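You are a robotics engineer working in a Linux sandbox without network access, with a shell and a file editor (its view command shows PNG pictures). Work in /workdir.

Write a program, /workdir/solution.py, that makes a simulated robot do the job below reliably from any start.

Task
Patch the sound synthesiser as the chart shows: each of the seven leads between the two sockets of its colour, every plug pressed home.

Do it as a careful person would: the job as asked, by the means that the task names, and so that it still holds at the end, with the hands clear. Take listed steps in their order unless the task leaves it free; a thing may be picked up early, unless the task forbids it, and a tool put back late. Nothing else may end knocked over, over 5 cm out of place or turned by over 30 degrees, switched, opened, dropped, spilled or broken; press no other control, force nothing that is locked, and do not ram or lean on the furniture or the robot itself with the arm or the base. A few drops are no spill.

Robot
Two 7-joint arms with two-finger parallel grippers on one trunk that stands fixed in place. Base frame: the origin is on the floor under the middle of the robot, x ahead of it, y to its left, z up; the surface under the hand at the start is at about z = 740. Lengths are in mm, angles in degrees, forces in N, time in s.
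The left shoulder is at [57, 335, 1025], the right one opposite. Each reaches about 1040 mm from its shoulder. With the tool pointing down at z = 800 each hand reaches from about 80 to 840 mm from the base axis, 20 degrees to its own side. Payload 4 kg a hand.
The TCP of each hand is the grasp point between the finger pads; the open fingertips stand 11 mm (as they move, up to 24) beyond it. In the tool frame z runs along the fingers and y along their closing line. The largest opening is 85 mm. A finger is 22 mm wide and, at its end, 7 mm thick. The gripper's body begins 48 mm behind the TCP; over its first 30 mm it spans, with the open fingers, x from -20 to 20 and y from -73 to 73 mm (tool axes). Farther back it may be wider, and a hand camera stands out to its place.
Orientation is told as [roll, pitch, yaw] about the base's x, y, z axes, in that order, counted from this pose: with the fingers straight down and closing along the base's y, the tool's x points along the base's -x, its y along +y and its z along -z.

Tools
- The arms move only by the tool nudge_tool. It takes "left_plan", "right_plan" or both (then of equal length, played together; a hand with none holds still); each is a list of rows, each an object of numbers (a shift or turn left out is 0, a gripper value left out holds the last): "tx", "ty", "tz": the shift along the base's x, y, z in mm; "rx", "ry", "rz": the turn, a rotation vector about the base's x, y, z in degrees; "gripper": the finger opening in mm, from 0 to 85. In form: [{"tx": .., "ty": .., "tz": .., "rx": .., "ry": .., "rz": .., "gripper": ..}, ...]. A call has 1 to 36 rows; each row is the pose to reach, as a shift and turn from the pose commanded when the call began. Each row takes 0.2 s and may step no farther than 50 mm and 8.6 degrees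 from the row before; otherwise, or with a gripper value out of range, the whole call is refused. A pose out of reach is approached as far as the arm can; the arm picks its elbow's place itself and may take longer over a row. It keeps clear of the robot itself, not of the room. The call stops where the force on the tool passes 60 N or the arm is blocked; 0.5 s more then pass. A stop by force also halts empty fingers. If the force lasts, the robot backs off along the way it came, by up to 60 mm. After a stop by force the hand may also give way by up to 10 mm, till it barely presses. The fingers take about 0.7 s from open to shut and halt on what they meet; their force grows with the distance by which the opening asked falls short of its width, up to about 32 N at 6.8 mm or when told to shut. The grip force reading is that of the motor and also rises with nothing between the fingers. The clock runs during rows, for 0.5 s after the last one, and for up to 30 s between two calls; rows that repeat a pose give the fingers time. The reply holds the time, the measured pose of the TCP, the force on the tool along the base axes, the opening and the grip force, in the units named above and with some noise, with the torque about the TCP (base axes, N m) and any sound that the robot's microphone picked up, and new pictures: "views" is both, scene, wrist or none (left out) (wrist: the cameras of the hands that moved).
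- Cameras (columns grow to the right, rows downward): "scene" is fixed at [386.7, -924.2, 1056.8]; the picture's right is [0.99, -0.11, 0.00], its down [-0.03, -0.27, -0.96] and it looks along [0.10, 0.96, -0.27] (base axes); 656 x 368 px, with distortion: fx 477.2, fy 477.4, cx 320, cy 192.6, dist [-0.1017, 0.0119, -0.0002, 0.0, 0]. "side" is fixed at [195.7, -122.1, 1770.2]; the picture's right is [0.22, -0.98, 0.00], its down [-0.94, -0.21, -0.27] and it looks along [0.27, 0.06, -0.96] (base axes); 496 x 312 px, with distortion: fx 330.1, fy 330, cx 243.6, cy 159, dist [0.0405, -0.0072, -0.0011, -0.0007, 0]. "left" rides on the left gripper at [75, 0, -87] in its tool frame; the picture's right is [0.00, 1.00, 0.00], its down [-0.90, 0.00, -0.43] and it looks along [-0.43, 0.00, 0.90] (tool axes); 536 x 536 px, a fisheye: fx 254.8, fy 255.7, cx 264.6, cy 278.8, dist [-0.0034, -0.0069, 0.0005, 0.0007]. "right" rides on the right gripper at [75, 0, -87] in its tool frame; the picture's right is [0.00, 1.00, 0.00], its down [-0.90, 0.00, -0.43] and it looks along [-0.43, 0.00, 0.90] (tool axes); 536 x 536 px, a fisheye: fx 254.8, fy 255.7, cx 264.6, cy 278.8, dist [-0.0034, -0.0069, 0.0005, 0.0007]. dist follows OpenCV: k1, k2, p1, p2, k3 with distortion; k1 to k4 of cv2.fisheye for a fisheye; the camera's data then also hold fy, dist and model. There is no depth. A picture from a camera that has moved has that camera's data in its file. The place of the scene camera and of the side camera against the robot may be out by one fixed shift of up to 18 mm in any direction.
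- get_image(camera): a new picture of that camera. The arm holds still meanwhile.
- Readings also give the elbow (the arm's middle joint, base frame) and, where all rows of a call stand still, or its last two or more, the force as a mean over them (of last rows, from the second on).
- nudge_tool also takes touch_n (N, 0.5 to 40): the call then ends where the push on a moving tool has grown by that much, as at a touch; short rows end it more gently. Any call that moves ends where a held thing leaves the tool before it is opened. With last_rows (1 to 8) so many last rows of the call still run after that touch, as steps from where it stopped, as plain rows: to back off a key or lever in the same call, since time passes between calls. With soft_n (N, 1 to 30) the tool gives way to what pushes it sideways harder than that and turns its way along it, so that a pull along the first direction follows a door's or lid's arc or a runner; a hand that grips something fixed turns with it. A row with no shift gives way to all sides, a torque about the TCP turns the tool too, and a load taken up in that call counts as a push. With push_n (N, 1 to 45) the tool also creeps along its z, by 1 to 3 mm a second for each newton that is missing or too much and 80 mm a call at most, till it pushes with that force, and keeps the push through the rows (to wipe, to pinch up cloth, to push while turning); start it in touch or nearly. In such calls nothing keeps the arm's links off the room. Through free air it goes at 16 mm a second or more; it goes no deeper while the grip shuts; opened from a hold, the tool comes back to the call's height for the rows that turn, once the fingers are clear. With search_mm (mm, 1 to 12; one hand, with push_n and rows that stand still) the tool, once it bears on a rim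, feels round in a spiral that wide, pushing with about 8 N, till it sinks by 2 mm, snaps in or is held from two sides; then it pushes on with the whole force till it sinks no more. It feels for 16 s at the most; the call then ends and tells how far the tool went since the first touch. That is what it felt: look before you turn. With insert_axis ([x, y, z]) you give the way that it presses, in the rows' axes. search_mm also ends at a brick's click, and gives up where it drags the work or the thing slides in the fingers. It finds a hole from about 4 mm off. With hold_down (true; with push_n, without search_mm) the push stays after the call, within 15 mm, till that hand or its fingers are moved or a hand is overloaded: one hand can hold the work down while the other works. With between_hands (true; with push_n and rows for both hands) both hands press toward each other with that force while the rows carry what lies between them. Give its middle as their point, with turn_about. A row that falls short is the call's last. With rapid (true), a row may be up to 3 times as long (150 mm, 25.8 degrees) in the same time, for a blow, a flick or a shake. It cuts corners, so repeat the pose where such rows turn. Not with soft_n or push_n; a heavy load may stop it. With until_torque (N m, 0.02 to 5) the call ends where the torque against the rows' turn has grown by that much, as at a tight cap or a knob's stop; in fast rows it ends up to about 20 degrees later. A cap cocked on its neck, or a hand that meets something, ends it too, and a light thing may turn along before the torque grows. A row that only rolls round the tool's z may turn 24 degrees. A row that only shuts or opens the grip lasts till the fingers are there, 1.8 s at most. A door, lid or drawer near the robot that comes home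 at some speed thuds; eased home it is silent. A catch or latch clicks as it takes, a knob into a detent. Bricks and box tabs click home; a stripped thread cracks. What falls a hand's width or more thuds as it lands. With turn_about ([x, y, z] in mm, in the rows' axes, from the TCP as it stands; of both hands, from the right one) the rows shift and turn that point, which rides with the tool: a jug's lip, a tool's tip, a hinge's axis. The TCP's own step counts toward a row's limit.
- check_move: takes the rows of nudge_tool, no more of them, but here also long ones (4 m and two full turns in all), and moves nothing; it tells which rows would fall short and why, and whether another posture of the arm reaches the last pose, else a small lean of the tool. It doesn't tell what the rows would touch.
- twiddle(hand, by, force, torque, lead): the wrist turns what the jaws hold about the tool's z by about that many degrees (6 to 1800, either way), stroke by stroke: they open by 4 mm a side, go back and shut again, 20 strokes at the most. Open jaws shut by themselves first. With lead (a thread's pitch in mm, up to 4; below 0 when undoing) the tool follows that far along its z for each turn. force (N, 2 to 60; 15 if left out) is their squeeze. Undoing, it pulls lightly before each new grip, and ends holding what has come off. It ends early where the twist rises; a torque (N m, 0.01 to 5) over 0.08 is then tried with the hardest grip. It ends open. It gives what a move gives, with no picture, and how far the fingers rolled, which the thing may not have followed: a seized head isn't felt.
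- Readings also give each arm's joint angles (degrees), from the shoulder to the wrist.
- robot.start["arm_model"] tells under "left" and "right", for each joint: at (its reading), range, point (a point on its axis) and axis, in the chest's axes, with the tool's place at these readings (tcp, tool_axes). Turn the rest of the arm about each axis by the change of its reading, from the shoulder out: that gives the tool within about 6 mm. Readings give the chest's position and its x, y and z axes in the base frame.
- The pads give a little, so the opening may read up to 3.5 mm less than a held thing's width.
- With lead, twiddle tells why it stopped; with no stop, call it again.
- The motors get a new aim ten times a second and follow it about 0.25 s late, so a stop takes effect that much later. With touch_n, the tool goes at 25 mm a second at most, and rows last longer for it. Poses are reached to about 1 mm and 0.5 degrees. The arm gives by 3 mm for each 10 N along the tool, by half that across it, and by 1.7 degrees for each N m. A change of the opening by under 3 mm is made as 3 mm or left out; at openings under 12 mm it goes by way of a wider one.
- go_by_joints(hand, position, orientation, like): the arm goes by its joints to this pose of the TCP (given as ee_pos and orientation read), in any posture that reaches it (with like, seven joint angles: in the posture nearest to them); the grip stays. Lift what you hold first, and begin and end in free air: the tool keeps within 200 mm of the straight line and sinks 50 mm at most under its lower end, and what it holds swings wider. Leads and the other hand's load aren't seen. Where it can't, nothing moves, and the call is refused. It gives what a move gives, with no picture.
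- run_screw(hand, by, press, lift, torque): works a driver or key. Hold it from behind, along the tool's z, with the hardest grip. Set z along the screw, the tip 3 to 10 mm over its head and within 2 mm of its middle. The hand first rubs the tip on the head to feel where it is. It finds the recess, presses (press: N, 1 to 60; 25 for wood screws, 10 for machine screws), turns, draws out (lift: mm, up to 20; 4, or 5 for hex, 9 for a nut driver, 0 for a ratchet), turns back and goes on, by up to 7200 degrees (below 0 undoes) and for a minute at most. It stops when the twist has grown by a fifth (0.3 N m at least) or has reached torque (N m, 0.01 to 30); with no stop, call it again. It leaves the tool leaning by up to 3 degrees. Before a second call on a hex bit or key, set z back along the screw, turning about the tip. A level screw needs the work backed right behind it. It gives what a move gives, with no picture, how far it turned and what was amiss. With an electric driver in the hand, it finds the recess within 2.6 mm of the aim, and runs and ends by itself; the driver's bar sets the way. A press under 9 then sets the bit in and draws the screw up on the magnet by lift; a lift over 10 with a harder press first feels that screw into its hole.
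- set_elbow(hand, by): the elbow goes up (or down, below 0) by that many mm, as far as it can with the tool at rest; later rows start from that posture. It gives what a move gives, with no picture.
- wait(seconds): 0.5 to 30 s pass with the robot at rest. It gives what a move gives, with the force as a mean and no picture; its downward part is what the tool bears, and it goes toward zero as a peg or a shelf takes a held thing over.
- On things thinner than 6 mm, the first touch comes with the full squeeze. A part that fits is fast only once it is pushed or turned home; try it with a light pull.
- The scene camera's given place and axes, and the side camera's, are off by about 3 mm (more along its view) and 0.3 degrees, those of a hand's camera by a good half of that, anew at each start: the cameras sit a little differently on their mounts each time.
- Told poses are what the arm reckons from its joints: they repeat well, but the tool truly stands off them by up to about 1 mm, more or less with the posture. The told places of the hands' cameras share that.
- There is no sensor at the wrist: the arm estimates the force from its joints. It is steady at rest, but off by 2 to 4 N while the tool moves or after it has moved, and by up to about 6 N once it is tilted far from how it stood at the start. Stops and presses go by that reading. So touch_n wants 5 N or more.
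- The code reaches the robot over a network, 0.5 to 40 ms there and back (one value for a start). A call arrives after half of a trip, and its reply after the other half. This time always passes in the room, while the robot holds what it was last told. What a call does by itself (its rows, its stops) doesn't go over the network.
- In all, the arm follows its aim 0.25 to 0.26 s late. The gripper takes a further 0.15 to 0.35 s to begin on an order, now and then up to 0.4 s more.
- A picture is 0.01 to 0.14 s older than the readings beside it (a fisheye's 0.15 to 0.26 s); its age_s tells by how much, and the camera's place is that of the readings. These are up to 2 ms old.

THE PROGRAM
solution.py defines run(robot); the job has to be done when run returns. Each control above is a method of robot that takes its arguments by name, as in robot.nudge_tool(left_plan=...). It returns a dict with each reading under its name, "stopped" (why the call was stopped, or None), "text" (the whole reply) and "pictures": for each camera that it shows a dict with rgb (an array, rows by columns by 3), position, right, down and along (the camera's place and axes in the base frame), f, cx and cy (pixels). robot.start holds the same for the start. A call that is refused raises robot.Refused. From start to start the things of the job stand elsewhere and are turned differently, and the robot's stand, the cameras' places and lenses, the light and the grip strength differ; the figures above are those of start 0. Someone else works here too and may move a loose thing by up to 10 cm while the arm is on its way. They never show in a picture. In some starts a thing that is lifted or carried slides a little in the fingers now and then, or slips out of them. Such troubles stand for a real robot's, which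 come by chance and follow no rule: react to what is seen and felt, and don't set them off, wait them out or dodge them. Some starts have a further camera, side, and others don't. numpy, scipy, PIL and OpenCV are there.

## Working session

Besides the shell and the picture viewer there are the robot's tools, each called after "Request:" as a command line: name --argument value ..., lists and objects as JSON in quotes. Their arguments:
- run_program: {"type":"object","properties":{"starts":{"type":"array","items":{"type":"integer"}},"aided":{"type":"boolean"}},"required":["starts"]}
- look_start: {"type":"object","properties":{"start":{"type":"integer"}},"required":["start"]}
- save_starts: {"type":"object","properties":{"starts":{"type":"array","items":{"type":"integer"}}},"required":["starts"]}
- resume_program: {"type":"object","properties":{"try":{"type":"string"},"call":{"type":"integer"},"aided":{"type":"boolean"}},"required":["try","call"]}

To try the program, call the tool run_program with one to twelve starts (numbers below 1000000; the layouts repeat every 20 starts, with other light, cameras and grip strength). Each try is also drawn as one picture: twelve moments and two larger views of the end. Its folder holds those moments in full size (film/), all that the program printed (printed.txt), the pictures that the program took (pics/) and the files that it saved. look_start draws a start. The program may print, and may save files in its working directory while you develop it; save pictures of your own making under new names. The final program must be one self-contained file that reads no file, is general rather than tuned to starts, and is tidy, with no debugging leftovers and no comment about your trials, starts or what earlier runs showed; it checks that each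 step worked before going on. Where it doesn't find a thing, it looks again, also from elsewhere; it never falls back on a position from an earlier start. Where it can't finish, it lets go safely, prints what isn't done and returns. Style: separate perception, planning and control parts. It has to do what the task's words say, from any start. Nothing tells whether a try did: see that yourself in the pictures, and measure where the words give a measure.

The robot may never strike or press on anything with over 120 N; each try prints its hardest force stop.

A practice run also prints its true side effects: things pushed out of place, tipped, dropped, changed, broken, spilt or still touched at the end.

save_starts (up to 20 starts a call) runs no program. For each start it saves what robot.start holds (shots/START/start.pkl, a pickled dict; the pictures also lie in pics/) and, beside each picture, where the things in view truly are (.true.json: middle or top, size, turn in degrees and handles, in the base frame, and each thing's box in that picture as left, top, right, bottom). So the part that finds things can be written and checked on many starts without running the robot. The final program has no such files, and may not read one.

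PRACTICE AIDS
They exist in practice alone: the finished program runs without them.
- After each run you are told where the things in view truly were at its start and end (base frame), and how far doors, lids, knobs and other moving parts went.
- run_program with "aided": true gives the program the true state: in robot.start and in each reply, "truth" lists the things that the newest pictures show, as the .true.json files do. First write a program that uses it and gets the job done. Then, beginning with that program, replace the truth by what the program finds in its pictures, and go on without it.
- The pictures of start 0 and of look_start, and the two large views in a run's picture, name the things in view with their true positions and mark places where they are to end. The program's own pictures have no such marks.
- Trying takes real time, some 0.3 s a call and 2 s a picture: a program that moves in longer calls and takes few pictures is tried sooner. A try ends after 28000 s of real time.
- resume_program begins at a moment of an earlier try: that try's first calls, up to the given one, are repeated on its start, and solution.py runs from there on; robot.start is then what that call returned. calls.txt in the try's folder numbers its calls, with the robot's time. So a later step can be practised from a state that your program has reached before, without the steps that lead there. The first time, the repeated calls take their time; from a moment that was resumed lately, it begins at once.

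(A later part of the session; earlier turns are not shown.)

```bash
cd /workdir && wc -l src/*.py && cat mk.sh && cat src/f_plan.py
```

```text
  129 src/a_head.py
  151 src/b_view.py
  104 src/c_panel.py
   98 src/d_colour.py
  299 src/e_plugs.py
  470 src/f_plan.py
  161 src/g_control.py
  511 src/h_job.py
 1923 total
#!/bin/bash
cd /workdir; cat src/*.py > solution.py
for f in "$@"; do cat dev/$f.py >> solution.py; done
python3 -c "import solution" && python3 -m pyflakes solution.py 2>/dev/null | head


# ======================================================================================
# Planning
# ======================================================================================

GRIP_SLANT = 35.0
UPRIGHT_GRIP = Plug(np.array([9.35, 0.0, 32.5]),
                    np.array([np.sin(np.radians(GRIP_SLANT)), 0.0, np.cos(np.radians(GRIP_SLANT))]))
WIDE, HANDOVER_OPENING, SOCKET_OPENING, TABLE_OPENING = 85.0, 44.0, 26.0, 21.0
SAFE_Z, HANG_Z, CARRY_Z, LIFT_Z = 900.0, 875.0, 885.0, 1170.0
HAND_GAP, HOME_HEIGHT, EMPTY_WIDTH = 45.0, 1.8, 1.0


def _gripper_cloud():
    """Points on the outside of the nearly shut gripper and its wrist, in the tool's frame."""
    boxes = [((-11, 11), (14, 21), (24, 8, -6)), ((-14, 14), (20, 41), (-20,)), ((-20, 0, 20), (30, 64), (-48, -78)),
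             ((65, 95), (0, 24), (-80, -118)), ((-55,), (0, 35), (-85, -125))]
    points = [(x, side * y, z) for xs, ys, zs in boxes for x in xs for y in ys for z in zs for side in (-1, 1)]
    points += [52.0 * heading(degrees) + z * Z for degrees in range(0, 360, 45) for z in (-130, -190, -250, -310)]
    return np.unique(np.array(points, float), axis=0)


GRIPPER_CLOUD = _gripper_cloud()


def box_distance(frame, low, high, points):
    """Distance from each point to a box in a frame; below 0 inside it."""
    local = frame.local(points)
    outside = np.maximum(np.asarray(low) - local, local - np.asarray(high))
    return np.linalg.norm(np.maximum(outside, 0.0), axis=-1) + np.minimum(outside.max(axis=-1), 0.0)


@dataclass
class Room:
    """What is known of the things on the table."""
    panel: Pose = None
    chart: Pose = None
    lying: dict = field(default_factory=dict)
    seated: dict = field(default_factory=dict)

    @property
    def table_z(self):
        return self.panel.p[2] - PANEL_HEIGHT

    def socket(self, socket):
        return self.panel.world(socket_place(socket))

    def clearance(self, pose, ignore=None):
        """How far a gripper at this pose stays from the case, the chart and the seated plugs."""
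        points = pose.world(GRIPPER_CLOUD)
        gaps = [box_distance(self.panel, (CASE_FRONT, -CASE_HALF_WIDTH, -PANEL_HEIGHT),
                             (CASE_BACK, CASE_HALF_WIDTH, 2.0), points).min()]
        if self.chart:
            gaps.append(box_distance(self.chart, (-CHART_HALF_WIDTH, 0.0, -150.0),
                                     (CHART_HALF_WIDTH, CHART_LENGTH, 4.0), points).min())
        for socket in self.seated.keys() - {ignore}:
            place = socket_place(socket)
            gaps.append(box_distance(self.panel, place - (5, 5, 0), place + (5, 5, 55), points).min())
        return float(min(gaps))


class Reach:
    """An arm's joints: where it can put its tool, and in which posture."""

    NEAREST = 275.0
    USUAL = np.radians([-30.0, 40.0, -70.0, 90.0, 40.0, 75.0, 120.0])

    def __init__(self, hand, model, chest):
        self.hand, self.side = hand, SIDE[hand]
        self.zero, self.limits = np.radians(model["at"]), np.radians(model["range"])
        self.points, self.axes = np.array(model["point"], float) + chest, unit(model["axis"])
        self.tool = Pose(np.array(model["tcp"], float) + chest, np.array(model["tool_axes"], float).T)
        self.shoulder, elbow, wrist = self.points[[1, 3, 5]]
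        self.upper, self.fore = np.linalg.norm(elbow - self.shoulder), np.linalg.norm(wrist - elbow)
        self.wrist = -np.linalg.norm(wrist - self.tool.p) * Z

    def excess(self, pose):
        """How far the wrist of a pose lies out of reach; below 0 within it."""
        distance = np.linalg.norm(pose.world(self.wrist) - self.shoulder)
        return max(distance - (self.upper + self.fore - 14.0), self.NEAREST - distance)

    def leaned(self, pose, most=40.0):
        """The pose, leaned about the fingertips just enough to come within reach."""
        pivot = pose.world(FINGER_TIP * Z)
        axis = np.cross(Z, self.shoulder - pivot)
        for degrees in sorted(np.arange(-most, most + 1.0, 2.0), key=abs):
            leaning = placing(FINGER_TIP * Z, pivot, turn(axis, degrees) @ pose.R)
            if self.excess(leaning) <= 0.0:
                return leaning
        return pose

    def pushed_out(self, pose):
        """The pose, moved ahead as far as it takes to unfold the arm."""
        while np.linalg.norm(pose.world(self.wrist) - self.shoulder) < self.NEAREST:
            pose = pose.shifted(5.0 * X)
        return pose

    def _chain(self, joints):
        link, points, axes = Pose(np.zeros(3), np.eye(3)), [], []
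        for point, axis, R in zip(self.points, self.axes, Rotation.from_rotvec(self.axes * (joints - self.zero)[:, None]).as_matrix()):
            points.append(link.world(point))
            axes.append(link.R @ axis)
            link = Pose(link.world(point - R @ point), link.R @ R)
        return Pose(link.world(self.tool.p), link.R @ self.tool.R), np.array(points), np.array(axes)

    def _solve(self, joints, pose, elbow=None):
        """Joints for a pose by the least motion, as the robot's own control has it, and the error left."""
        for _ in range(40):
            tool, points, axes = self._chain(joints)
            error = np.r_[(pose.p - tool.p) / 300.0, Rotation.from_matrix(pose.R @ tool.R.T).as_rotvec()]
            slopes = np.r_[np.cross(axes, tool.p - points).T / 300.0, axes.T]
            left = np.linalg.norm(error)
            if elbow is not None:
                error = np.r_[error, (elbow - points[3]) / 600.0]
                slopes = np.r_[slopes, (np.cross(axes, points[3] - points) * (np.arange(7) < 3)[:, None]).T / 600.0]
            if np.linalg.norm(error) < (0.003 if elbow is None else 0.02):
                break
            error *= min(1.0, 0.3 / np.linalg.norm(error))
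            for _ in range(2):
                step = np.linalg.solve(slopes.T @ slopes + 0.001 * np.eye(7), slopes.T @ error)
                slopes = slopes * ((joints + step > self.limits[:, 0]) & (joints + step < self.limits[:, 1]))
            joints = np.clip(joints + step, *self.limits.T)
        return joints, left

    def posture(self, pose, swivel):
        """Joints for a pose with the elbow swung out to the arm's own side by so many degrees."""
        line = pose.world(self.wrist) - self.shoulder
        distance = np.linalg.norm(line)
        along = min((self.upper ** 2 - self.fore ** 2 + distance ** 2) / (2 * distance), self.upper)
        outward = turn(line, -self.side * swivel) @ unit(np.cross(np.cross(line, Z), line))
        joints = self.USUAL.copy()
        joints[6] -= np.radians(self.side * tool_yaw(self.hand, pose.R))
        return self._solve(joints, pose, self.shoulder + along * unit(line) + np.sqrt(self.upper ** 2 - along ** 2) * outward)

    def better_posture(self, joints, poses):
        """A posture at the first pose that follows the others more easily than this one, if that is called for."""
        ease = self._ease(joints, poses)
        if ease > 6.0:
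            return None
        postures = [self.posture(poses[0], swivel)[0] for swivel in (45.0, 30.0, 60.0, 75.0)]
        eases = [min(self._ease(posture, poses), 15.0) for posture in postures]
        return postures[int(np.argmax(eases))] if max(eases) > ease + 4.0 else None

    def follows(self, joints, poses):
        """Whether the tool can follow these poses from a posture."""
        for pose in poses:
            joints, error = self._solve(joints, pose)
            if error > 0.01:
                return False
        return True

    def _ease(self, joints, poses):
        """How many degrees a posture has to spare, at the worst, as the tool follows these poses."""
        worst = np.inf
        for pose in poses:
            joints, error = self._solve(joints, pose)
            q = np.degrees(joints)
            worst = min(worst, q[1] - 8.0, 150.0 - abs(q[0]), 160.0 - abs(q[2]), q[4] + 25.0, q[5] - 8.0,
                        122.0 - q[5], q[6] + 110.0, 30.0 - 1500.0 * error)
        return worst


def tool_yaw(hand, R):
    """The tool's yaw, within the turn that the hand's last joint can follow."""
    return SIDE[hand] * ((SIDE[hand] * (bearing(R[:, 1]) - 90.0) + 110.0) % 360.0 - 110.0)


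def between(hand, start, end, share):
    """A pose on the way between two, yawing the way round that the wrist allows."""
    first, last = tool_yaw(hand, start.R), tool_yaw(hand, end.R)
    level = Pose(start.p, turn(Z, -first) @ start.R).blend(Pose(end.p, turn(Z, -last) @ end.R), share)
    return Pose(level.p, turn(Z, first + share * (last - first)) @ level.R)


def patch_order(patch):
    """The colours in an order that fills each column from the back, away from the hand."""
    left, order = dict(patch), []

    def hindered(colour):
        return sum(column == other_column and row > other_row for column, row in left[colour]
                   for other, sockets in left.items() if other != colour for other_column, other_row in sockets)

    while left:
        order.append(min(left, key=hindered))
        del left[order[-1]]
    return order


def park_pose(hand, busy=np.zeros(3)):
    """Where an idle hand waits, well to its own side of the place at which the other is busy."""
    return Pose(np.array([430.0, SIDE[hand] * max(300.0, SIDE[hand] * busy[1] + 260.0), 980.0]), attitude(0.0, -10.0))


def survey_poses(room, hand):
    """Poses from which the hand's camera looks down on its half of the table."""
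    side, middle = SIDE[hand], room.panel.p
    places = [(-10.0, 290.0, 200.0), (-80.0, 110.0, 190.0), (110.0, 330.0, 230.0), (-90.0, 400.0, 220.0)]
    return [Pose(middle + (x, side * y, z), TOOL_DOWN) for x, y, z in places]


def chart_view(room, hand, attempt):
    side = SIDE[hand]
    return Pose(room.panel.world((-40.0 - 20.0 * attempt, side * 50.0 * attempt, 290.0 + 10.0 * attempt)),
                attitude(bearing(room.panel.R[:, 0]) - side * 8.0 * attempt, -40.0))


@dataclass
class Pick:
    hand: str
    plug: Plug
    pose: Pose
    merit: float


def table_grasps(room, reach, hand, plug):
    """Grasps from above on a lying plug's barrel, with their merits."""
    side = SIDE[hand]
    for half_turn in (0.0, 180.0):
        yaw = (side * bearing(plug.axis) + half_turn + 35.0) % 360.0 - 35.0
        if yaw > 215.0:
            continue
        pose = placing((FINGER_TIP - 4.0) * Z, plug.at(14.0), attitude(side * yaw, 0.0))
        pose = reach.leaned(pose, most=20.0)
        tips = pose.world([(x, y, FINGER_TIP) for x in (-11.0, 11.0) for y in (-12.0, 12.0)])
        pose = pose.shifted((room.table_z + 1.0 - tips[:, 2].min()) * Z)
        room_to_spare = min(room.clearance(pose.backed(back)) for back in (0.0, 40.0, 80.0))
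        if reach.excess(pose) <= 2.0 and room_to_spare > 2.0:
            backwards = plug.axis @ pose.R[:, 0] < 0.0
            yield pose, (min(room_to_spare, 20.0) - 0.6 * angle_between(pose.R[:, 2], -Z) - 0.02 * abs(yaw - 60.0)
                         - 20.0 * backwards)


def choose_pick(room, reaches, plugs, penalties, hands=HANDS, turned_like=None):
    """The best grasp on any of these plugs; None if there is none."""
    picks = [Pick(hand, plug, pose, merit - penalty - 0.1 * max(0.0, -SIDE[hand] * plug.middle[1] + 40.0))
             for plug, penalty in zip(plugs, penalties) for hand in hands
             for pose, merit in table_grasps(room, reaches[hand], hand, plug)
             if turned_like is None or pose.gap(turned_like)[1] < 25.0]
    return max(picks, key=lambda choice: choice.merit, default=None)


def look_down_pose(room, reach, hand, grasp):
    """A pose that has the camera over a grasp's plug and its neighbours."""
    for ahead in (45.0, 20.0, 0.0, -30.0):
        pose = reach.leaned(grasp.backed(130.0).shifted(ahead * heading(tool_yaw(hand, grasp.R))))
        if room.clearance(pose) > 25.0:
            break
    return pose


def lifting_poses(room, reach, start):
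    """Poses that lift a lead straight up till it hangs free, drawing in where the arm's reach ends."""
    poses = []
    for z in (start.p[2] + 110.0, 1010.0, LIFT_Z):
        pose = Pose(np.r_[start.p[:2], z], start.R)
        while reach.excess(reach.leaned(pose, 24.0)) > 0.0 and pose.p[0] > 450.0:
            pose = pose.shifted(-10.0 * X)
        poses.append(reach.leaned(pose))
    return poses


def laying_poses(room, reach, grip):
    """Poses that lay a hanging lead out straight on the table, beside the synthesiser's front corner."""
    yaw = bearing(room.panel.R[:, 0])
    near, far = (room.panel.world((x, reach.side * 265.0, -PANEL_HEIGHT)) for x in (-110.0, 70.0))
    return [reach.leaned(placing(grip.middle, place, attitude(yaw, 0.0)))
            for place in (far + 400.0 * Z, far + 330.0 * Z, (near + far) / 2 + 230.0 * Z, near + 30.0 * Z)]


def is_home(height):
    return height is not None and height < HOME_HEIGHT


def on_barrel(width):
    """Whether fingers that shut to this width have a plug's barrel between them."""
    return 9.5 < width < 12.8


def on_cord(width):
    return EMPTY_WIDTH < width < 5.0


def moved_along_sight(grip, camera, tool, depth):
    """A held plug, moved along the camera's line of sight so far that its tip is that much higher."""
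    sight = unit(grip.tip - camera)
    return Plug(grip.shoulder + sight * np.clip(depth / (tool.R @ sight)[2], -5.0, 5.0), grip.axis)


def upright(grip, shoulder, yaw):
    """The tool pose that has a held plug's shoulder at a place, with its pin straight down."""
    return placing(grip.shoulder, shoulder, attitude(yaw, -float(np.clip(grip_slant(grip), 15.0, 50.0))))


def fit_to_insert(grip):
    """Whether a plug held like this can go home before the pads meet the panel, and is held firmly."""
    corner = np.array([FINGER_HALF_WIDTH, 0.0, FINGER_TIP])
    barrel = np.array([grip.at(behind) for behind in np.arange(0.5, BARREL, 1.0)])
    in_pads = ((np.abs(barrel[:, 0]) < FINGER_HALF_WIDTH) & (barrel[:, 2] < FINGER_TIP)).sum()
    return 22.0 < grip_slant(grip) < 48.0 and (grip.shoulder - corner) @ grip.axis > 2.0 and in_pads >= 8


def hang_spot(room, receiver):
    """Where a free plug should hang for a hand, so that bare table lies behind it in the pictures."""
    return np.array([np.clip(room.panel.p[0] - 90.0, 400.0, 480.0),
                     np.clip(room.panel.p[1] - SIDE[receiver] * 170.0, -290.0, 290.0), HANG_Z])


def hang_pose(holder, grip, spot, attempt):
    """The holder's pose that lets the middle of the lead's free plug hang at a spot, turned anew for each attempt."""
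    R = attitude(-SIDE[holder] * (50.0, 22.0, 36.0)[attempt % 3], -15.0)
    cord = -R @ grip.axis
    hanging = 35.0 * unit(cord * [1.0, 1.0, 0.0]) - (CORD_LENGTH - grip.inset + 5.0 - 45.0 * ((1.0 + cord[2]) / 2) ** 3) * Z
    return placing(grip.at(BARREL + RELIEF), spot + (BARREL / 2 + RELIEF) * Z - hanging, R)


def release_pose(reach, grip, spot, holder):
    """Where a hand lets go of a plug that is to hang at a spot: the cord nearly straight, for it keeps its bends."""
    for pitch, swing in itertools.product((58.0, 48.0, 38.0), (45.0, 58.0, 70.0)):
        R = attitude(-reach.side * swing, -float(np.clip(grip_slant(grip), 20.0, pitch)))
        cord = -R @ grip.axis
        slack = 22.0 + grip.inset + 50.0 * ((1.0 - cord[2]) / 2)
        pose = placing(grip.middle, spot - 35.0 * cord * [1.0, 1.0, 0.0] + slack * Z, R)
        if reach.excess(pose) < -5.0:
            break
    while hand_gap(pose, holder) < HAND_GAP + 15.0:
        pose = pose.shifted((0.0, reach.side * 10.0, 1.0))
    return pose


def side_look(receiver, middle, attempt):
    """A pose for the first look at a hanging plug, well off the way the hand will come."""
    way = heading(-SIDE[receiver] * (78.0 - 7.0 * attempt))
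    return upright(UPRIGHT_GRIP, middle - (100.0 + 15.0 * attempt) * way + (38.0 + 20.0 * attempt) * Z, -SIDE[receiver] * 58.0)


def front_look(receiver, middle, attempt):
    """A pose for the second look at a hanging plug, from where the hand will come."""
    yaw = -SIDE[receiver] * (24.0 - 8.0 * attempt)
    return upright(UPRIGHT_GRIP, middle - (72.0 + 10.0 * attempt) * heading(yaw) + (32.0 + 15.0 * attempt) * Z, yaw)


def air_grasps(reach, plug, holder):
    """Tool poses that take a hanging plug nearly in the upright grip, clear of the holder's pose; the best first.

    The hand comes from where the plug doesn't lean towards it, for a more upright hand pushes the cord aside.
    """
    def grasp(swing, roll_share):
        yaw = -reach.side * swing
        roll = np.degrees(np.arctan2(plug.axis @ heading(yaw + 90.0), -plug.axis[2]))
        followed = roll_share * np.clip(roll, -25.0, 25.0)
        R = turn(heading(yaw), followed) @ attitude(yaw, -GRIP_SLANT)
        lean = grip_slant(plug.seen_from(Pose(plug.middle, R))) - GRIP_SLANT
        pitched = np.clip(lean, -18.0, max(lean - 11.0, -1.0))
        pose = placing(UPRIGHT_GRIP.middle, plug.middle, R @ turn(Y, pitched))
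        return pose, (0.5 * abs(roll - followed) + 0.1 * abs(followed) + 0.6 * abs(lean - pitched) + 3.0 * max(pitched, 0.0)
                      + 0.05 * abs(swing - 36.0) + max(HAND_GAP - hand_gap(pose, holder), 0.0) + max(reach.excess(pose), 0.0))

    options = itertools.product(np.arange(-6.0, 79.0, 6.0), (1.0, 0.5, 0.0))
    return [pose for pose, _ in sorted((grasp(*option) for option in options), key=lambda choice: choice[1])]


def socket_yaw(room, reach, grip, socket):
    """The yaw from which a hand reaches a socket and best keeps off the plugs around it."""
    yaws = bearing(room.panel.R[:, 0]) - reach.side * np.arange(-36.0, 37.0, 6.0)

    def merit(yaw):
        pose = upright(grip, room.socket(socket), yaw)
        return (min(room.clearance(pose.shifted(20.0 * Z), socket), 12.0) - 0.1 * abs(yaw + reach.side * 18.0)
                - 0.3 * max(reach.excess(pose), 0.0))

    return max(yaws, key=merit)


def draping_pose(reach, grip, pose):
    """A pose that tips a held plug backwards: the cord then sags that way, and its loop later falls clear of the free sockets."""
    middle = pose.world(grip.middle)
    return reach.leaned(placing(grip.middle, np.r_[middle[:2], CARRY_Z + 10.0], turn(Y, 45.0) @ pose.R))


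def pressing_way(reach, pose):
    """Down, and a little towards the shoulder, for the arm gives outwards under a load."""
    return unit(np.tan(np.radians(10.0)) * unit((reach.shoulder - pose.p) * [1.0, 1.0, 0.0]) - Z)


def sweeping_poses(room, centre, socket, sense):
    """A widening spiral about a pose over a socket, drawn in where the gripper would meet something."""
    least = min(room.clearance(centre, socket), 3.0)
    poses = []
    for degrees in np.arange(0.0, 841.0, 40.0):
        offset = room.panel.R @ (min(0.3 + degrees / 700.0, 1.0) * heading(sense * degrees) * (12.0, 18.0, 0.0))
        while room.clearance(centre.shifted(offset), socket) < least - 0.5:
            offset = 0.8 * offset
        poses.append(centre.shifted(offset))
    return [centre] + poses + [centre]


def waiting_pose(room, reach, grip, socket, yaw):
    """Where a hand holds its plug while the other, at this yaw, works at a socket."""
    away = np.clip(-reach.side * yaw + 45.0, 25.0, 70.0)
    place = room.socket(socket) + (-10.0, reach.side * 185.0, 0.0)
    return reach.pushed_out(upright(grip, np.r_[place[:2], CARRY_Z], -reach.side * away))


def inspection_poses(room, hand):
    """Poses from which the hand's camera sees the fronts of the seated plugs."""
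    return [Pose(room.panel.world((x, SIDE[hand] * y, z)), attitude(bearing(room.panel.R[:, 0]) - SIDE[hand] * swing, pitch))
            for x, y, z, swing, pitch in ((-60.0, 105.0, 150.0, 20.0, -22.0), (-45.0, 165.0, 125.0, 22.0, -30.0))]


def _way_round(room, reach, hand, start, end):
    """Three poses to pass through between two others, over the seated plugs and clear of the chart."""
    def lifted(pose):
        return pose if pose.p[2] >= SAFE_Z else reach.leaned(pose.shifted((SAFE_Z - pose.p[2]) * Z))

    if np.linalg.norm((end.p - start.p)[:2]) < 15.0:
        return start, between(hand, start, end, 0.5), end
    wanted = min(15.0, room.clearance(lifted(start)) - 2.0, room.clearance(lifted(end)) - 2.0)
    stops = [lifted(start), lifted(end)]
    for back in (0.0, 60.0, 120.0, 180.0):
        corner = between(hand, *stops, 0.5)
        corner = Pose(np.array([corner.p[0] - back, corner.p[1], corner.p[2]]), corner.R)
        way = [between(hand, a, b, share) for a, b in ((stops[0], corner), (corner, stops[1])) for share in (0.2, 0.4, 0.6, 0.8, 1.0)]
        if min(room.clearance(pose) for pose in way) >= wanted:
            break
    return stops[0], corner, stops[1]


def hand_gap(left, right):
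    return float(np.linalg.norm(left.world(GRIPPER_CLOUD)[:, None] - right.world(GRIPPER_CLOUD), axis=2).min())


def _stretched(legs, grips):
    """The legs, spread sideways so that a cord between the hands doesn't slacken and hook on a gripper."""
    def chord(poses):
        left, right = (poses[hand].world(grips[hand].at(BARREL + RELIEF + 25.0)) for hand in HANDS)
        return left - right

    def spread(poses):
        x, y, z = chord(poses)
        lacking = np.sqrt(least ** 2 - x ** 2 - z ** 2) - y if np.linalg.norm((x, y, z)) < least - 1.0 else 0.0
        return {hand: pose.shifted(SIDE[hand] * lacking / 2 * Y) for hand, pose in poses.items()}

    least = min(205.0, max(np.linalg.norm(chord(legs[0])), np.linalg.norm(chord(legs[-1]))))
    return legs[:1] + [spread(poses) for poses in legs[1:-1]] + legs[-1:]


def route(room, reaches, starts, ends, grips):
    """Legs that take the hands to their ends, clear of the room and of each other."""
    def passing(shares):
        return [{hand: between(hand, a[hand], b[hand], share) for hand in HANDS} for a, b in (legs[:2], legs[1:]) for share in shares]

    ways = {hand: _way_round(room, reaches[hand], hand, starts[hand], ends[hand]) if hand in ends else (starts[hand],) * 3
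            for hand in HANDS}
    legs = [{hand: ways[hand][k] for hand in HANDS} for k in range(3)]
    wanted = min(60.0, hand_gap(**legs[0]) - 2.0, hand_gap(**legs[2]) - 2.0)
    if min(hand_gap(**poses) for poses in passing((0.25, 0.5, 0.75, 1.0))) < wanted:
        spread = max(0.0, 215.0 - (legs[1]["left"].p[1] - legs[1]["right"].p[1])) / len(ends)
        legs[1] = {hand: pose.shifted(SIDE[hand] * spread * Y * (hand in ends)) for hand, pose in legs[1].items()}
    if len(grips) == len(ends) == 2:
        legs = _stretched(legs[:1] + passing((0.3, 0.65, 1.0)), grips)
    return [{hand: leg[hand] for hand in ends} for leg in legs] + [ends]


def eased(steps, ramp=6):
    """Steps along the same way that gather and lose speed over about one swing of a hanging lead."""
    places = np.convolve(np.ones(len(steps) - 1), np.ones(ramp) / ramp).cumsum() if len(steps) > 1 else [0.0]
    indices = [min(int(place), max(len(steps) - 2, 0)) for place in places]
    return [{hand: between(hand, pose, steps[min(k + 1, len(steps) - 1)][hand], place - k) for hand, pose in steps[k].items()}
            for k, place in zip(indices, places)]
```

```bash
cd /workdir && cat src/h_job.py
```

```text
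# ======================================================================================
# The job
# ======================================================================================

MOST_STEPS, ROUNDS = 16, 3
HELD_UP, ENTERED, DETENT, STILL, PUSHED_ASIDE = -3.3, 5.0, 7.7, 0.7, 2.3
CORD_AREA, MOST_SWEEPS, CLEARLY_PROUD = 20.0, 4, 3.0


class Job:
    """Takes stock of hands and sockets, and does the next thing that a lead needs."""

    def __init__(self, robot):
        self.arms, self.room = Arms(robot), Room()
        chest = np.array(robot.start["chest position"], float)
        self.reaches = {hand: Reach(hand, robot.start["arm_model"][hand], chest) for hand in HANDS}
        self.patch, self.colour = {}, None
        self.grips = {}  # the plug in each holding hand, in the tool's frame; the older grip first
        self.makeshift = set()  # hands whose grip won't do for a socket
        self.cramped = set()  # sockets at which a cord may get under the plug
        self.sweeps = dict.fromkeys(SOCKETS, 0)
        self.proud = set()  # sockets whose plug is in, but doesn't seem to be home
        self.heard = set()  # sockets whose plug was heard to snap home
        self.picks = self.fumbles = 0  # how often this lead was reached for on the table, and a hand-over failed

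    def go(self, ends, then=(), **options):
        """Take the hands to their ends through free air, in postures that can follow the way."""
        arms = self.arms
        legs = route(self.room, self.reaches, arms.poses(), ends, self.grips) + list(then)
        steps = arms.steps(legs)[len(arms.steps(legs[:1])) - 1:]
        for hand in ends:
            posture = self.reaches[hand].better_posture(arms.joints(hand), [step[hand] for step in steps])
            if posture is not None:
                arms.move(legs[:1])
                arms.take_posture(hand, posture)
        arms.move(legs, **options)

    # ---- Looking round ----

    def find_synthesiser(self):
        arms = self.arms
        pictures = {hand: arms.robot.start["pictures"][hand] for hand in HANDS}
        for hand in HANDS:
            arms.mounts[hand] = camera_mount([arms.view(hand, pictures[hand])])
        views = [arms.view(hand, pictures[hand]) for hand in HANDS]
        for x in (480.0, 600.0, 400.0, None):
            panel, quality = max((find_panel(view, (520.0, -50.0), 220.0, np.arange(-40.0, 41.0, 2.5)) for view in views),
                                 key=lambda fit: fit[1])
            if quality > 0.6:
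                self.room.panel = panel
                return
            if x is not None:
                arms.move([{hand: Pose(np.array([x, SIDE[hand] * 150.0, 1040.0]), TOOL_DOWN) for hand in HANDS}], rest=1)
                views = [arms.look(hand) for hand in HANDS]
        raise Setback("the synthesiser wasn't found")

    def panel_in(self, view):
        """The panel as a view has it; the room follows if the synthesiser has been moved."""
        known = self.room.panel
        panel, quality = fit_panel(view, known)
        if quality < 0.6:
            panel, quality = find_panel(view, known.p, 120.0, bearing(known.R[:, 0]) + np.arange(-20.0, 21.0, 2.5))
        if quality < 0.6:
            raise Setback("the panel isn't to be seen")
        if known.gap(panel)[0] > 4.0 or known.gap(panel)[1] > 1.5:
            self.room.panel = panel_pose(panel.p[0], panel.p[1], known.p[2], bearing(panel.R[:, 0]))
        return panel

    def study_chart(self):
        for attempt in range(5):
            hand = HANDS[attempt % 2]
            self.go({hand: chart_view(self.room, hand, attempt), OTHER[hand]: park_pose(OTHER[hand], self.room.panel.p)}, rest=1)
            view = self.arms.look(hand)
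            chart = find_chart(view, self.room.panel)
            patch = read_chart(view, chart)
            if patch:
                self.room.chart, self.patch = chart, patch
                return
        raise Setback("the chart couldn't be read")

    def survey(self, colours, finder):
        """Look over the table, from more places if need be, till these leads are found."""
        room = self.room
        room.lying.update({colour: [] for colour in colours})
        for poses in zip(*[survey_poses(room, hand) for hand in HANDS]):
            self.go({hand: self.reaches[hand].leaned(pose) for hand, pose in zip(HANDS, poses)},
                    openings=dict.fromkeys(HANDS, WIDE), rest=1)
            views = [self.arms.look(hand) for hand in HANDS]
            with contextlib.suppress(Setback):
                self.panel_in(min(views, key=lambda view: np.linalg.norm(view.position - room.panel.p)))
            for view in views:
                for colour in colours:
                    found = finder(view, colour, view.position, 320.0)[:2]
                    if sum(plug.score for plug in found) > sum(plug.score for plug in room.lying[colour]):
                        room.lying[colour] = found
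            if all(room.lying[colour] for colour in colours):
                return

    # ---- Taking plugs ----

    def close_on(self, hand, plug):
        """Shut the fingers on a plug, or open them again and report that it isn't there."""
        opening = self.arms.width(hand)
        width = self.arms.grip(hand, 0.0)
        if not (on_cord if plug.inset else on_barrel)(width):
            self.arms.grip(hand, opening)
            self.arms.move([{hand: self.arms.pose(hand).backed(70.0)}])
            raise (Missed if width < BARREL_RADIUS else Setback)(f"the {hand} fingers missed, and shut to {width:.1f} mm")
        held = plug.seen_from(self.arms.pose(hand))
        self.grips[hand] = Plug(held.shoulder * [1.0, 0.0, 1.0], unit(held.axis * [1.0, 0.0, 1.0]), inset=plug.inset)

    def forget_grip(self, hand):
        del self.grips[hand]
        self.makeshift.discard(hand)

    def let_go(self, hand, opening, back):
        self.arms.grip(hand, opening)
        self.forget_grip(hand)
        self.arms.move([{hand: self.arms.pose(hand).backed(back)}], step=25.0, rest=1)

    def hover_over_lead(self, finder):
        """Bring a hand to just over the best of the places on the lying lead that a finder sees. Gives that choice."""
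        room, colour = self.room, self.colour
        if not room.lying.get(colour):
            self.survey([colour], finder)
        plugs = room.lying.pop(colour)
        choice = choose_pick(room, self.reaches, plugs, [0.0] * len(plugs))
        if not choice:
            raise Setback("no part of the lead lies within reach")
        hand, reach = choice.hand, self.reaches[choice.hand]
        self.go({hand: look_down_pose(room, reach, hand, choice.pose), OTHER[hand]: park_pose(OTHER[hand], choice.pose.p)},
                openings={hand: WIDE}, rest=1)
        view = self.arms.look(hand)
        plugs = finder(view, colour, choice.plug.middle, 170.0)[:2]
        choice = choose_pick(room, self.reaches, plugs, [200.0 * clutter_beside(view, colour, plug) for plug in plugs], [hand])
        if not choice:
            raise Setback("the lead isn't where it was")
        self.go({hand: reach.leaned(choice.pose.backed(SAFE_Z - choice.pose.p[2]))}, [{hand: choice.pose.backed(40.0)}],
                openings={hand: TABLE_OPENING}, rest=1)
        return choice

    def pick_up(self):
        """Lift a lying lead off the table by a plug, or by its cord if the plugs prove hard to get at."""
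        arms, room = self.arms, self.room
        self.picks += 1
        by_cord = self.picks > 2 and self.picks % 3 != 2
        choice = self.hover_over_lead(lying_stretches if by_cord else lying_plugs)
        hand = choice.hand
        if not by_cord:
            plugs = lying_plugs(arms.look(hand), self.colour, choice.plug.middle, 16.0, GLIMPSE_MATCH)[:1]
            choice = choose_pick(room, self.reaches, plugs, [0.0], [hand], arms.pose(hand))
        if not choice:
            raise Setback("the plug isn't where it was")
        arms.move([{hand: choice.pose.backed(13.0)}], step=15.0)
        arms.move([{hand: choice.pose}], step=3.0, touch=9.0)
        if arms.pose(hand).p[2] > choice.pose.p[2] + 4.0:
            arms.move([{hand: choice.pose.backed(60.0)}])
            raise Setback("the fingers came down on something")
        self.close_on(hand, choice.plug)
        arms.move([{hand: pose} for pose in lifting_poses(room, self.reaches[hand], choice.pose)], step=34.0)

    def present(self, holder):
        """Let the lead hang from one hand; the other lets go of any plug. Gives where the free plug should hang."""
        receiver = OTHER[holder]
        spot = hang_spot(self.room, receiver)
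        ends = {holder: hang_pose(holder, self.grips[holder], spot, self.fumbles)}
        if receiver in self.grips:
            self.go({**ends, receiver: release_pose(self.reaches[receiver], self.grips[receiver], spot, ends[holder])})
            self.let_go(receiver, WIDE, 60.0)
        self.go({**ends, receiver: side_look(receiver, spot, 0)}, openings={receiver: WIDE}, rest=8, gently=True)
        return spot

    def watch(self, hand, spot):
        """A view of the plug that hangs near a spot, taken once it has stopped swinging, and that plug."""
        misses = 0
        for _ in range(12):
            earlier = self.arms.look(hand)
            self.arms.wait(0.5)
            view = self.arms.look(hand)
            plug = hanging_plug([view], self.colour, spot)
            if plug and swing([earlier, view], self.colour, plug) < STILL:
                break
            misses += plug is None
            if misses == 2:
                break
            self.arms.wait(2.0)
        return view, plug

    def find_hanging(self, hand, spot):
        """The hanging plug, from a look at its side and one from the front; None if it isn't found."""
        for attempt, kinks in enumerate((0.0, 40.0, 15.0)):
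            if attempt:
                self.arms.move([{hand: front_look(hand, spot, 4)}, {hand: side_look(hand, spot, attempt)}], rest=1)
            expected = spot + kinks * Z
            aside, plug = self.watch(hand, expected)
            if plug:
                self.arms.move([{hand: front_look(hand, plug.middle, attempt)}], rest=1)
                plug = hanging_plug([aside, self.watch(hand, expected)[0]], self.colour, expected)
            if plug:
                return plug
        return None

    def take_hanging(self, hand, plug):
        arms, reach = self.arms, self.reaches[hand]
        for grasp in air_grasps(reach, plug, arms.pose(OTHER[hand])):
            legs = [{hand: grasp.backed(55.0)}, {hand: grasp}]
            if reach.follows(arms.joints(hand), [step[hand] for step in arms.steps(legs)]):
                break
        else:
            raise Setback("the hanging plug is out of reach")
        arms.move(legs, openings={hand: HANDOVER_OPENING}, step=18.0)
        self.close_on(hand, plug)
        found = held_plug(arms.look(hand), self.colour, self.grips[hand])
        if found.score < HELD_MATCH or np.linalg.norm(found.shoulder - self.grips[hand].shoulder) > PUSHED_ASIDE:
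            self.let_go(hand, HANDOVER_OPENING, 60.0)
            raise Setback("the plug moved as it was taken")

    def hand_over(self, holder):
        """Let the other hand take the plug that hangs from this one."""
        try:
            plug = self.find_hanging(OTHER[holder], self.present(holder))
            if not plug:
                self.put_down()
                raise Setback("no plug was found hanging from the lead")
            self.take_hanging(OTHER[holder], plug)
        except Setback:
            self.fumbles += 1
            raise

    def put_down(self):
        """Let go of the lead: on the table beside the synthesiser, unless it is plugged in at one end."""
        for hand in list(self.grips)[::-1]:
            if len(self.grips) == 1 and not self.filled():
                above, *down = laying_poses(self.room, self.reaches[hand], self.grips[hand])
                self.go({hand: above, OTHER[hand]: park_pose(OTHER[hand])}, [{hand: pose} for pose in down])
            self.let_go(hand, HANDOVER_OPENING, 80.0)

    # ---- At the sockets ----

    def aside(self, hand, socket, yaw):
        """Where a hand waits while the other works at a socket."""
        if hand in self.grips:
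            return {hand: waiting_pose(self.room, self.reaches[hand], self.grips[hand], socket, yaw)}
        return {hand: park_pose(hand, self.room.socket(socket))}

    def aim(self, hand, socket):
        """Look past the held plug at its socket. Gives the socket's place as this hand's camera has it."""
        view = self.arms.look(hand)
        mouth = self.panel_in(view).world(socket_place(socket))
        grip = held_plug(view, self.colour, self.grips[hand])
        if grip.score < HELD_MATCH or not fit_to_insert(grip):
            self.makeshift.add(hand)
            raise Setback("the plug has shifted in the fingers")
        self.grips[hand] = grip
        if cord_near(view, mouth) > CORD_AREA:
            self.cramped.add(socket)
        return mouth

    def enter(self, hand, socket, yaw):
        """Feel the pin into its socket; one that lands on the panel shows where the tip truly is.

        Gives the tool's pose for the tip at the socket's mouth.
        """
        arms = self.arms
        for attempts_left in (3, 2, 1, 0):
            mouth = self.aim(hand, socket)
            grip = self.grips[hand]
            level = upright(grip, mouth + PIN * Z, yaw)
            arms.settle(hand, level.shifted(4.0 * Z))
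            arms.move([{hand: arms.pose(hand).shifted(-15.3 * Z)}], step=1.7, touch=10.0)
            tool = arms.pose(hand)
            depth = level.p[2] - tool.p[2]
            if depth > ENTERED:
                return tool.shifted((depth + DETENT) / 2 * Z)
            if attempts_left:
                if depth > HELD_UP:
                    self.grips[hand] = moved_along_sight(grip, arms.mounts[hand], tool, depth)
                arms.move([{hand: tool.shifted(7.0 * Z)}], rest=1)
        reached = arms.feel_round(hand, 18.0, 5.0)
        if tool.p[2] - reached.p[2] < ENTERED or not on_barrel(arms.width(hand)):
            self.makeshift.add(hand)
            arms.move([{hand: tool.shifted(7.0 * Z)}])
            raise Setback("the pin didn't go into its socket")
        return Pose(np.r_[reached.p[:2], tool.p[2]], tool.R)

    def sweep(self, hand, socket, level):
        """Draw the pin out and circle it just over the panel, to push cords away from the socket."""
        self.sweeps[socket] += 1
        centre = level.shifted(1.3 * Z)
        self.arms.move([{hand: centre}], step=4.0, rest=1)
        poses = sweeping_poses(self.room, centre, socket, (-1.0) ** self.sweeps[socket])
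        self.arms.move([{hand: pose} for pose in poses + [level.shifted(7.0 * Z)]], step=14.0, rest=1)

    def plug_in(self, hand, socket):
        """Put the plug that a hand holds into a socket and press it home."""
        arms, room = self.arms, self.room
        yaw = socket_yaw(room, self.reaches[hand], self.grips[hand], socket)
        ends = {hand: upright(self.grips[hand], room.socket(socket) + (PIN + 7.0) * Z, yaw), **self.aside(OTHER[hand], socket, yaw)}
        if len(self.grips) == 2:
            self.go({holder: draping_pose(self.reaches[holder], grip, ends[holder]) for holder, grip in self.grips.items()}, rest=6)
            arms.move([{**ends, hand: ends[hand].shifted(50.0 * Z)}, ends], rest=1)
        else:
            self.go(ends, rest=1)
        latched = arms.latched
        level = self.enter(hand, socket, yaw)
        if socket in self.cramped and arms.latched <= latched:
            self.sweep(hand, socket, level)
            self.enter(hand, socket, yaw)
        room.seated[socket] = self.colour
        self.proud.add(socket)
        self.press_home(hand, socket, latched, (21.0, 24.0, 26.0))
        self.let_go(hand, SOCKET_OPENING, 50.0)
        if socket in self.heard and is_home(self.plug_height(hand, socket)):
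            self.proud.remove(socket)

    def press_home(self, hand, socket, latched, forces):
        """Press a held plug with one force after another, till one more plug than before has snapped home."""
        arms = self.arms
        for force in forces:
            if arms.latched <= latched and on_barrel(arms.width(hand)):
                arms.press(hand, force, pressing_way(self.reaches[hand], arms.pose(hand)))
        if arms.latched > latched:
            self.heard.add(socket)

    def press_afresh(self, hand, socket):
        """Take a plug that stands proud and press it again.

        One that still doesn't snap home stands on a cord, and is pulled out for another go.
        """
        self.take_standing(hand, socket)
        self.press_home(hand, socket, self.arms.latched, (24.0,) if socket in self.heard else (23.0, 27.0))
        if socket not in self.heard and self.sweeps[socket] < MOST_SWEEPS:
            self.cramped.add(socket)
            self.pull_out(hand, socket)
            raise Setback("a plug doesn't snap home, so it is put in again")
        self.proud.remove(socket)
        self.let_go(hand, SOCKET_OPENING, 50.0)

    def plug_height(self, hand, socket):
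        """How high the plug in a socket stands; None if that isn't to be seen."""
        view = self.arms.look(hand)
        with contextlib.suppress(Setback):
            return standing_plug(view, self.room.seated[socket], self.panel_in(view), socket)
        return None

    def face_socket(self, hand, socket):
        """Bring an empty hand to just behind the plug in a socket, unless it is there."""
        yaw = socket_yaw(self.room, self.reaches[hand], UPRIGHT_GRIP, socket)
        grasp = upright(UPRIGHT_GRIP, self.room.socket(socket), yaw)
        if self.arms.pose(hand).gap(grasp.backed(50.0))[0] > 22.0:
            self.go({hand: grasp.backed(100.0), **self.aside(OTHER[hand], socket, yaw)}, [{hand: grasp.backed(50.0)}],
                    openings={hand: SOCKET_OPENING}, rest=1)

    def take_standing(self, hand, socket):
        """Take the plug in a socket; the socket counts as empty if the fingers find none."""
        arms = self.arms
        self.face_socket(hand, socket)
        height = self.plug_height(hand, socket)
        plug = Plug(self.room.socket(socket) + (2.0 if height is None else height) * Z, -Z)
        grasp = upright(UPRIGHT_GRIP, plug.shoulder, tool_yaw(hand, arms.pose(hand).R))
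        arms.move([{hand: grasp.backed(20.0)}], step=15.0)
        if all(arms.move([{hand: grasp}], step=4.0, touch=12.0) for _ in range(2)) and arms.pose(hand).gap(grasp)[0] > 4.0:
            arms.move([{hand: grasp.backed(50.0)}], step=15.0, rest=1)
            raise Setback("the fingers don't get round the plug")
        try:
            self.close_on(hand, plug)
        except Missed:
            self.vacate(socket)
            raise

    def vacate(self, socket):
        del self.room.seated[socket]
        self.proud.discard(socket)
        self.heard.discard(socket)

    def pull_out(self, hand, socket):
        """Draw a held plug out of its socket, and so far away that its cord has to settle anew."""
        self.vacate(socket)
        pose, reach = self.arms.pose(hand), self.reaches[hand]
        self.arms.move([{hand: pose.shifted(30.0 * Z)}], step=8.0)
        if len(self.grips) == 1 and not self.filled():
            way = lifting_poses(self.room, reach, pose)
        else:
            way = [pose.shifted(90.0 * Z), reach.pushed_out(pose.shifted((-50.0, SIDE[hand] * 40.0 * (self.sweeps[socket] % 2), 120.0)))]
        self.arms.move([{hand: pose} for pose in way], step=25.0)

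    def unplug(self, hand, socket):
        """Pull a plug out again, so that the lead can be taken afresh."""
        self.take_standing(hand, socket)
        self.pull_out(hand, socket)

    # ---- Lead by lead ----

    def take_stock(self):
        """Note plugs that have slipped out of the fingers, or so far that only the cord is held."""
        for hand in list(self.grips):
            if self.arms.width(hand) < EMPTY_WIDTH:
                self.forget_grip(hand)
            elif not on_barrel(self.arms.width(hand)):
                self.makeshift.add(hand)

    def sockets(self):
        """The lead's socket for each hand."""
        return dict(zip(HANDS, sorted(self.patch[self.colour])))

    def filled(self):
        """The hands whose socket has the lead's plug in it."""
        return [hand for hand, socket in self.sockets().items() if socket in self.room.seated]

    def next_step(self):
        """Do the one thing that the lead needs next."""
        self.take_stock()
        sockets, filled, holders = self.sockets(), self.filled(), list(self.grips)
        ready = [hand for hand in holders if hand not in self.makeshift and fit_to_insert(self.grips[hand])]
        proud = [hand for hand in filled if sockets[hand] in self.proud]
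        if proud and len(ready) + len(filled) == 2:
            self.press_afresh(OTHER[holders[0]] if holders else proud[0], sockets[proud[0]])
        elif len(ready) + len(filled) == 2:
            hand = min(ready, key=lambda holder: sockets[holder][1])  # the back row first: its cord then stays ahead
            self.plug_in(hand, sockets[hand])
        elif filled:
            self.unplug(OTHER[holders[0]] if holders else filled[0], sockets[filled[0]])
        elif holders:
            self.hand_over((ready or holders)[0])
        else:
            self.pick_up()

    def patched(self, colour):
        return all(socket in self.room.seated and socket not in self.proud for socket in self.patch[colour])

    def all_latched(self):
        return self.arms.latched >= len(self.room.seated)

    def patch_lead(self, colour):
        self.colour, self.picks, self.fumbles = colour, 0, 0
        for _ in range(MOST_STEPS):
            if self.patched(colour):
                return
            try:
                self.next_step()
            except Setback as setback:
                print(f"{colour} lead: {setback}")
        self.take_stock()
        self.put_down()

    def doubtful_sockets(self):
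        """Look at all plugs from several places. Gives the sockets whose plug seems missing or proud."""
        room, views = self.room, []
        for poses in zip(*[inspection_poses(room, hand) for hand in HANDS]):
            self.go({hand: self.reaches[hand].pushed_out(pose) for hand, pose in zip(HANDS, poses)},
                    openings=dict.fromkeys(HANDS, WIDE), rest=1)
            for view in map(self.arms.look, HANDS):
                with contextlib.suppress(Setback):
                    views.append((view, self.panel_in(view)))
        doubtful = []
        for socket, colour in room.seated.items():
            heights = [standing_plug(view, colour, panel, socket) for view, panel in views]
            heights = [height for height in heights if height is not None] or [np.inf]
            if min(heights) > CLEARLY_PROUD or not (self.all_latched() or is_home(np.median(heights))):
                doubtful.append(socket)
        return doubtful

    def inspect(self):
        """Check that every plug is still in and home; a closer look tells which are to be pressed again."""
        for socket in self.doubtful_sockets():
            hand = "left" if socket_place(socket)[1] > 0 else "right"
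            self.proud.add(socket)
            with contextlib.suppress(Setback):
                self.face_socket(hand, socket)
                if is_home(self.plug_height(hand, socket)):
                    self.proud.remove(socket)

    def patch_all(self):
        for colour in patch_order(self.patch):
            self.patch_lead(colour)

    def do(self):
        self.find_synthesiser()
        self.study_chart()
        self.survey(list(self.patch), lying_plugs)
        self.patch_all()
        for _ in range(ROUNDS):
            self.inspect()
            self.patch_all()
            if all(map(self.patched, self.patch)) and self.all_latched():
                return

    def finish(self):
        if self.room.panel:
            self.take_stock()
            self.put_down()
            self.go({hand: park_pose(hand) for hand in HANDS})

    def report(self):
        missing = [colour for colour in TINTS
                   if colour not in self.patch or not (self.patched(colour) and self.heard.issuperset(self.patch[colour]))]
        if missing:
            return "Not patched: " + ", ".join(missing)
        return "All seven leads are patched." if self.all_latched() else "All leads are in, but a plug was heard to come loose."


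def run(robot):
    job = Job(robot)
    for stage in (job.do, job.finish):
        try:
            stage()
        except Setback as setback:
            print(f"Stopped: {setback}")
    print(job.report())
```

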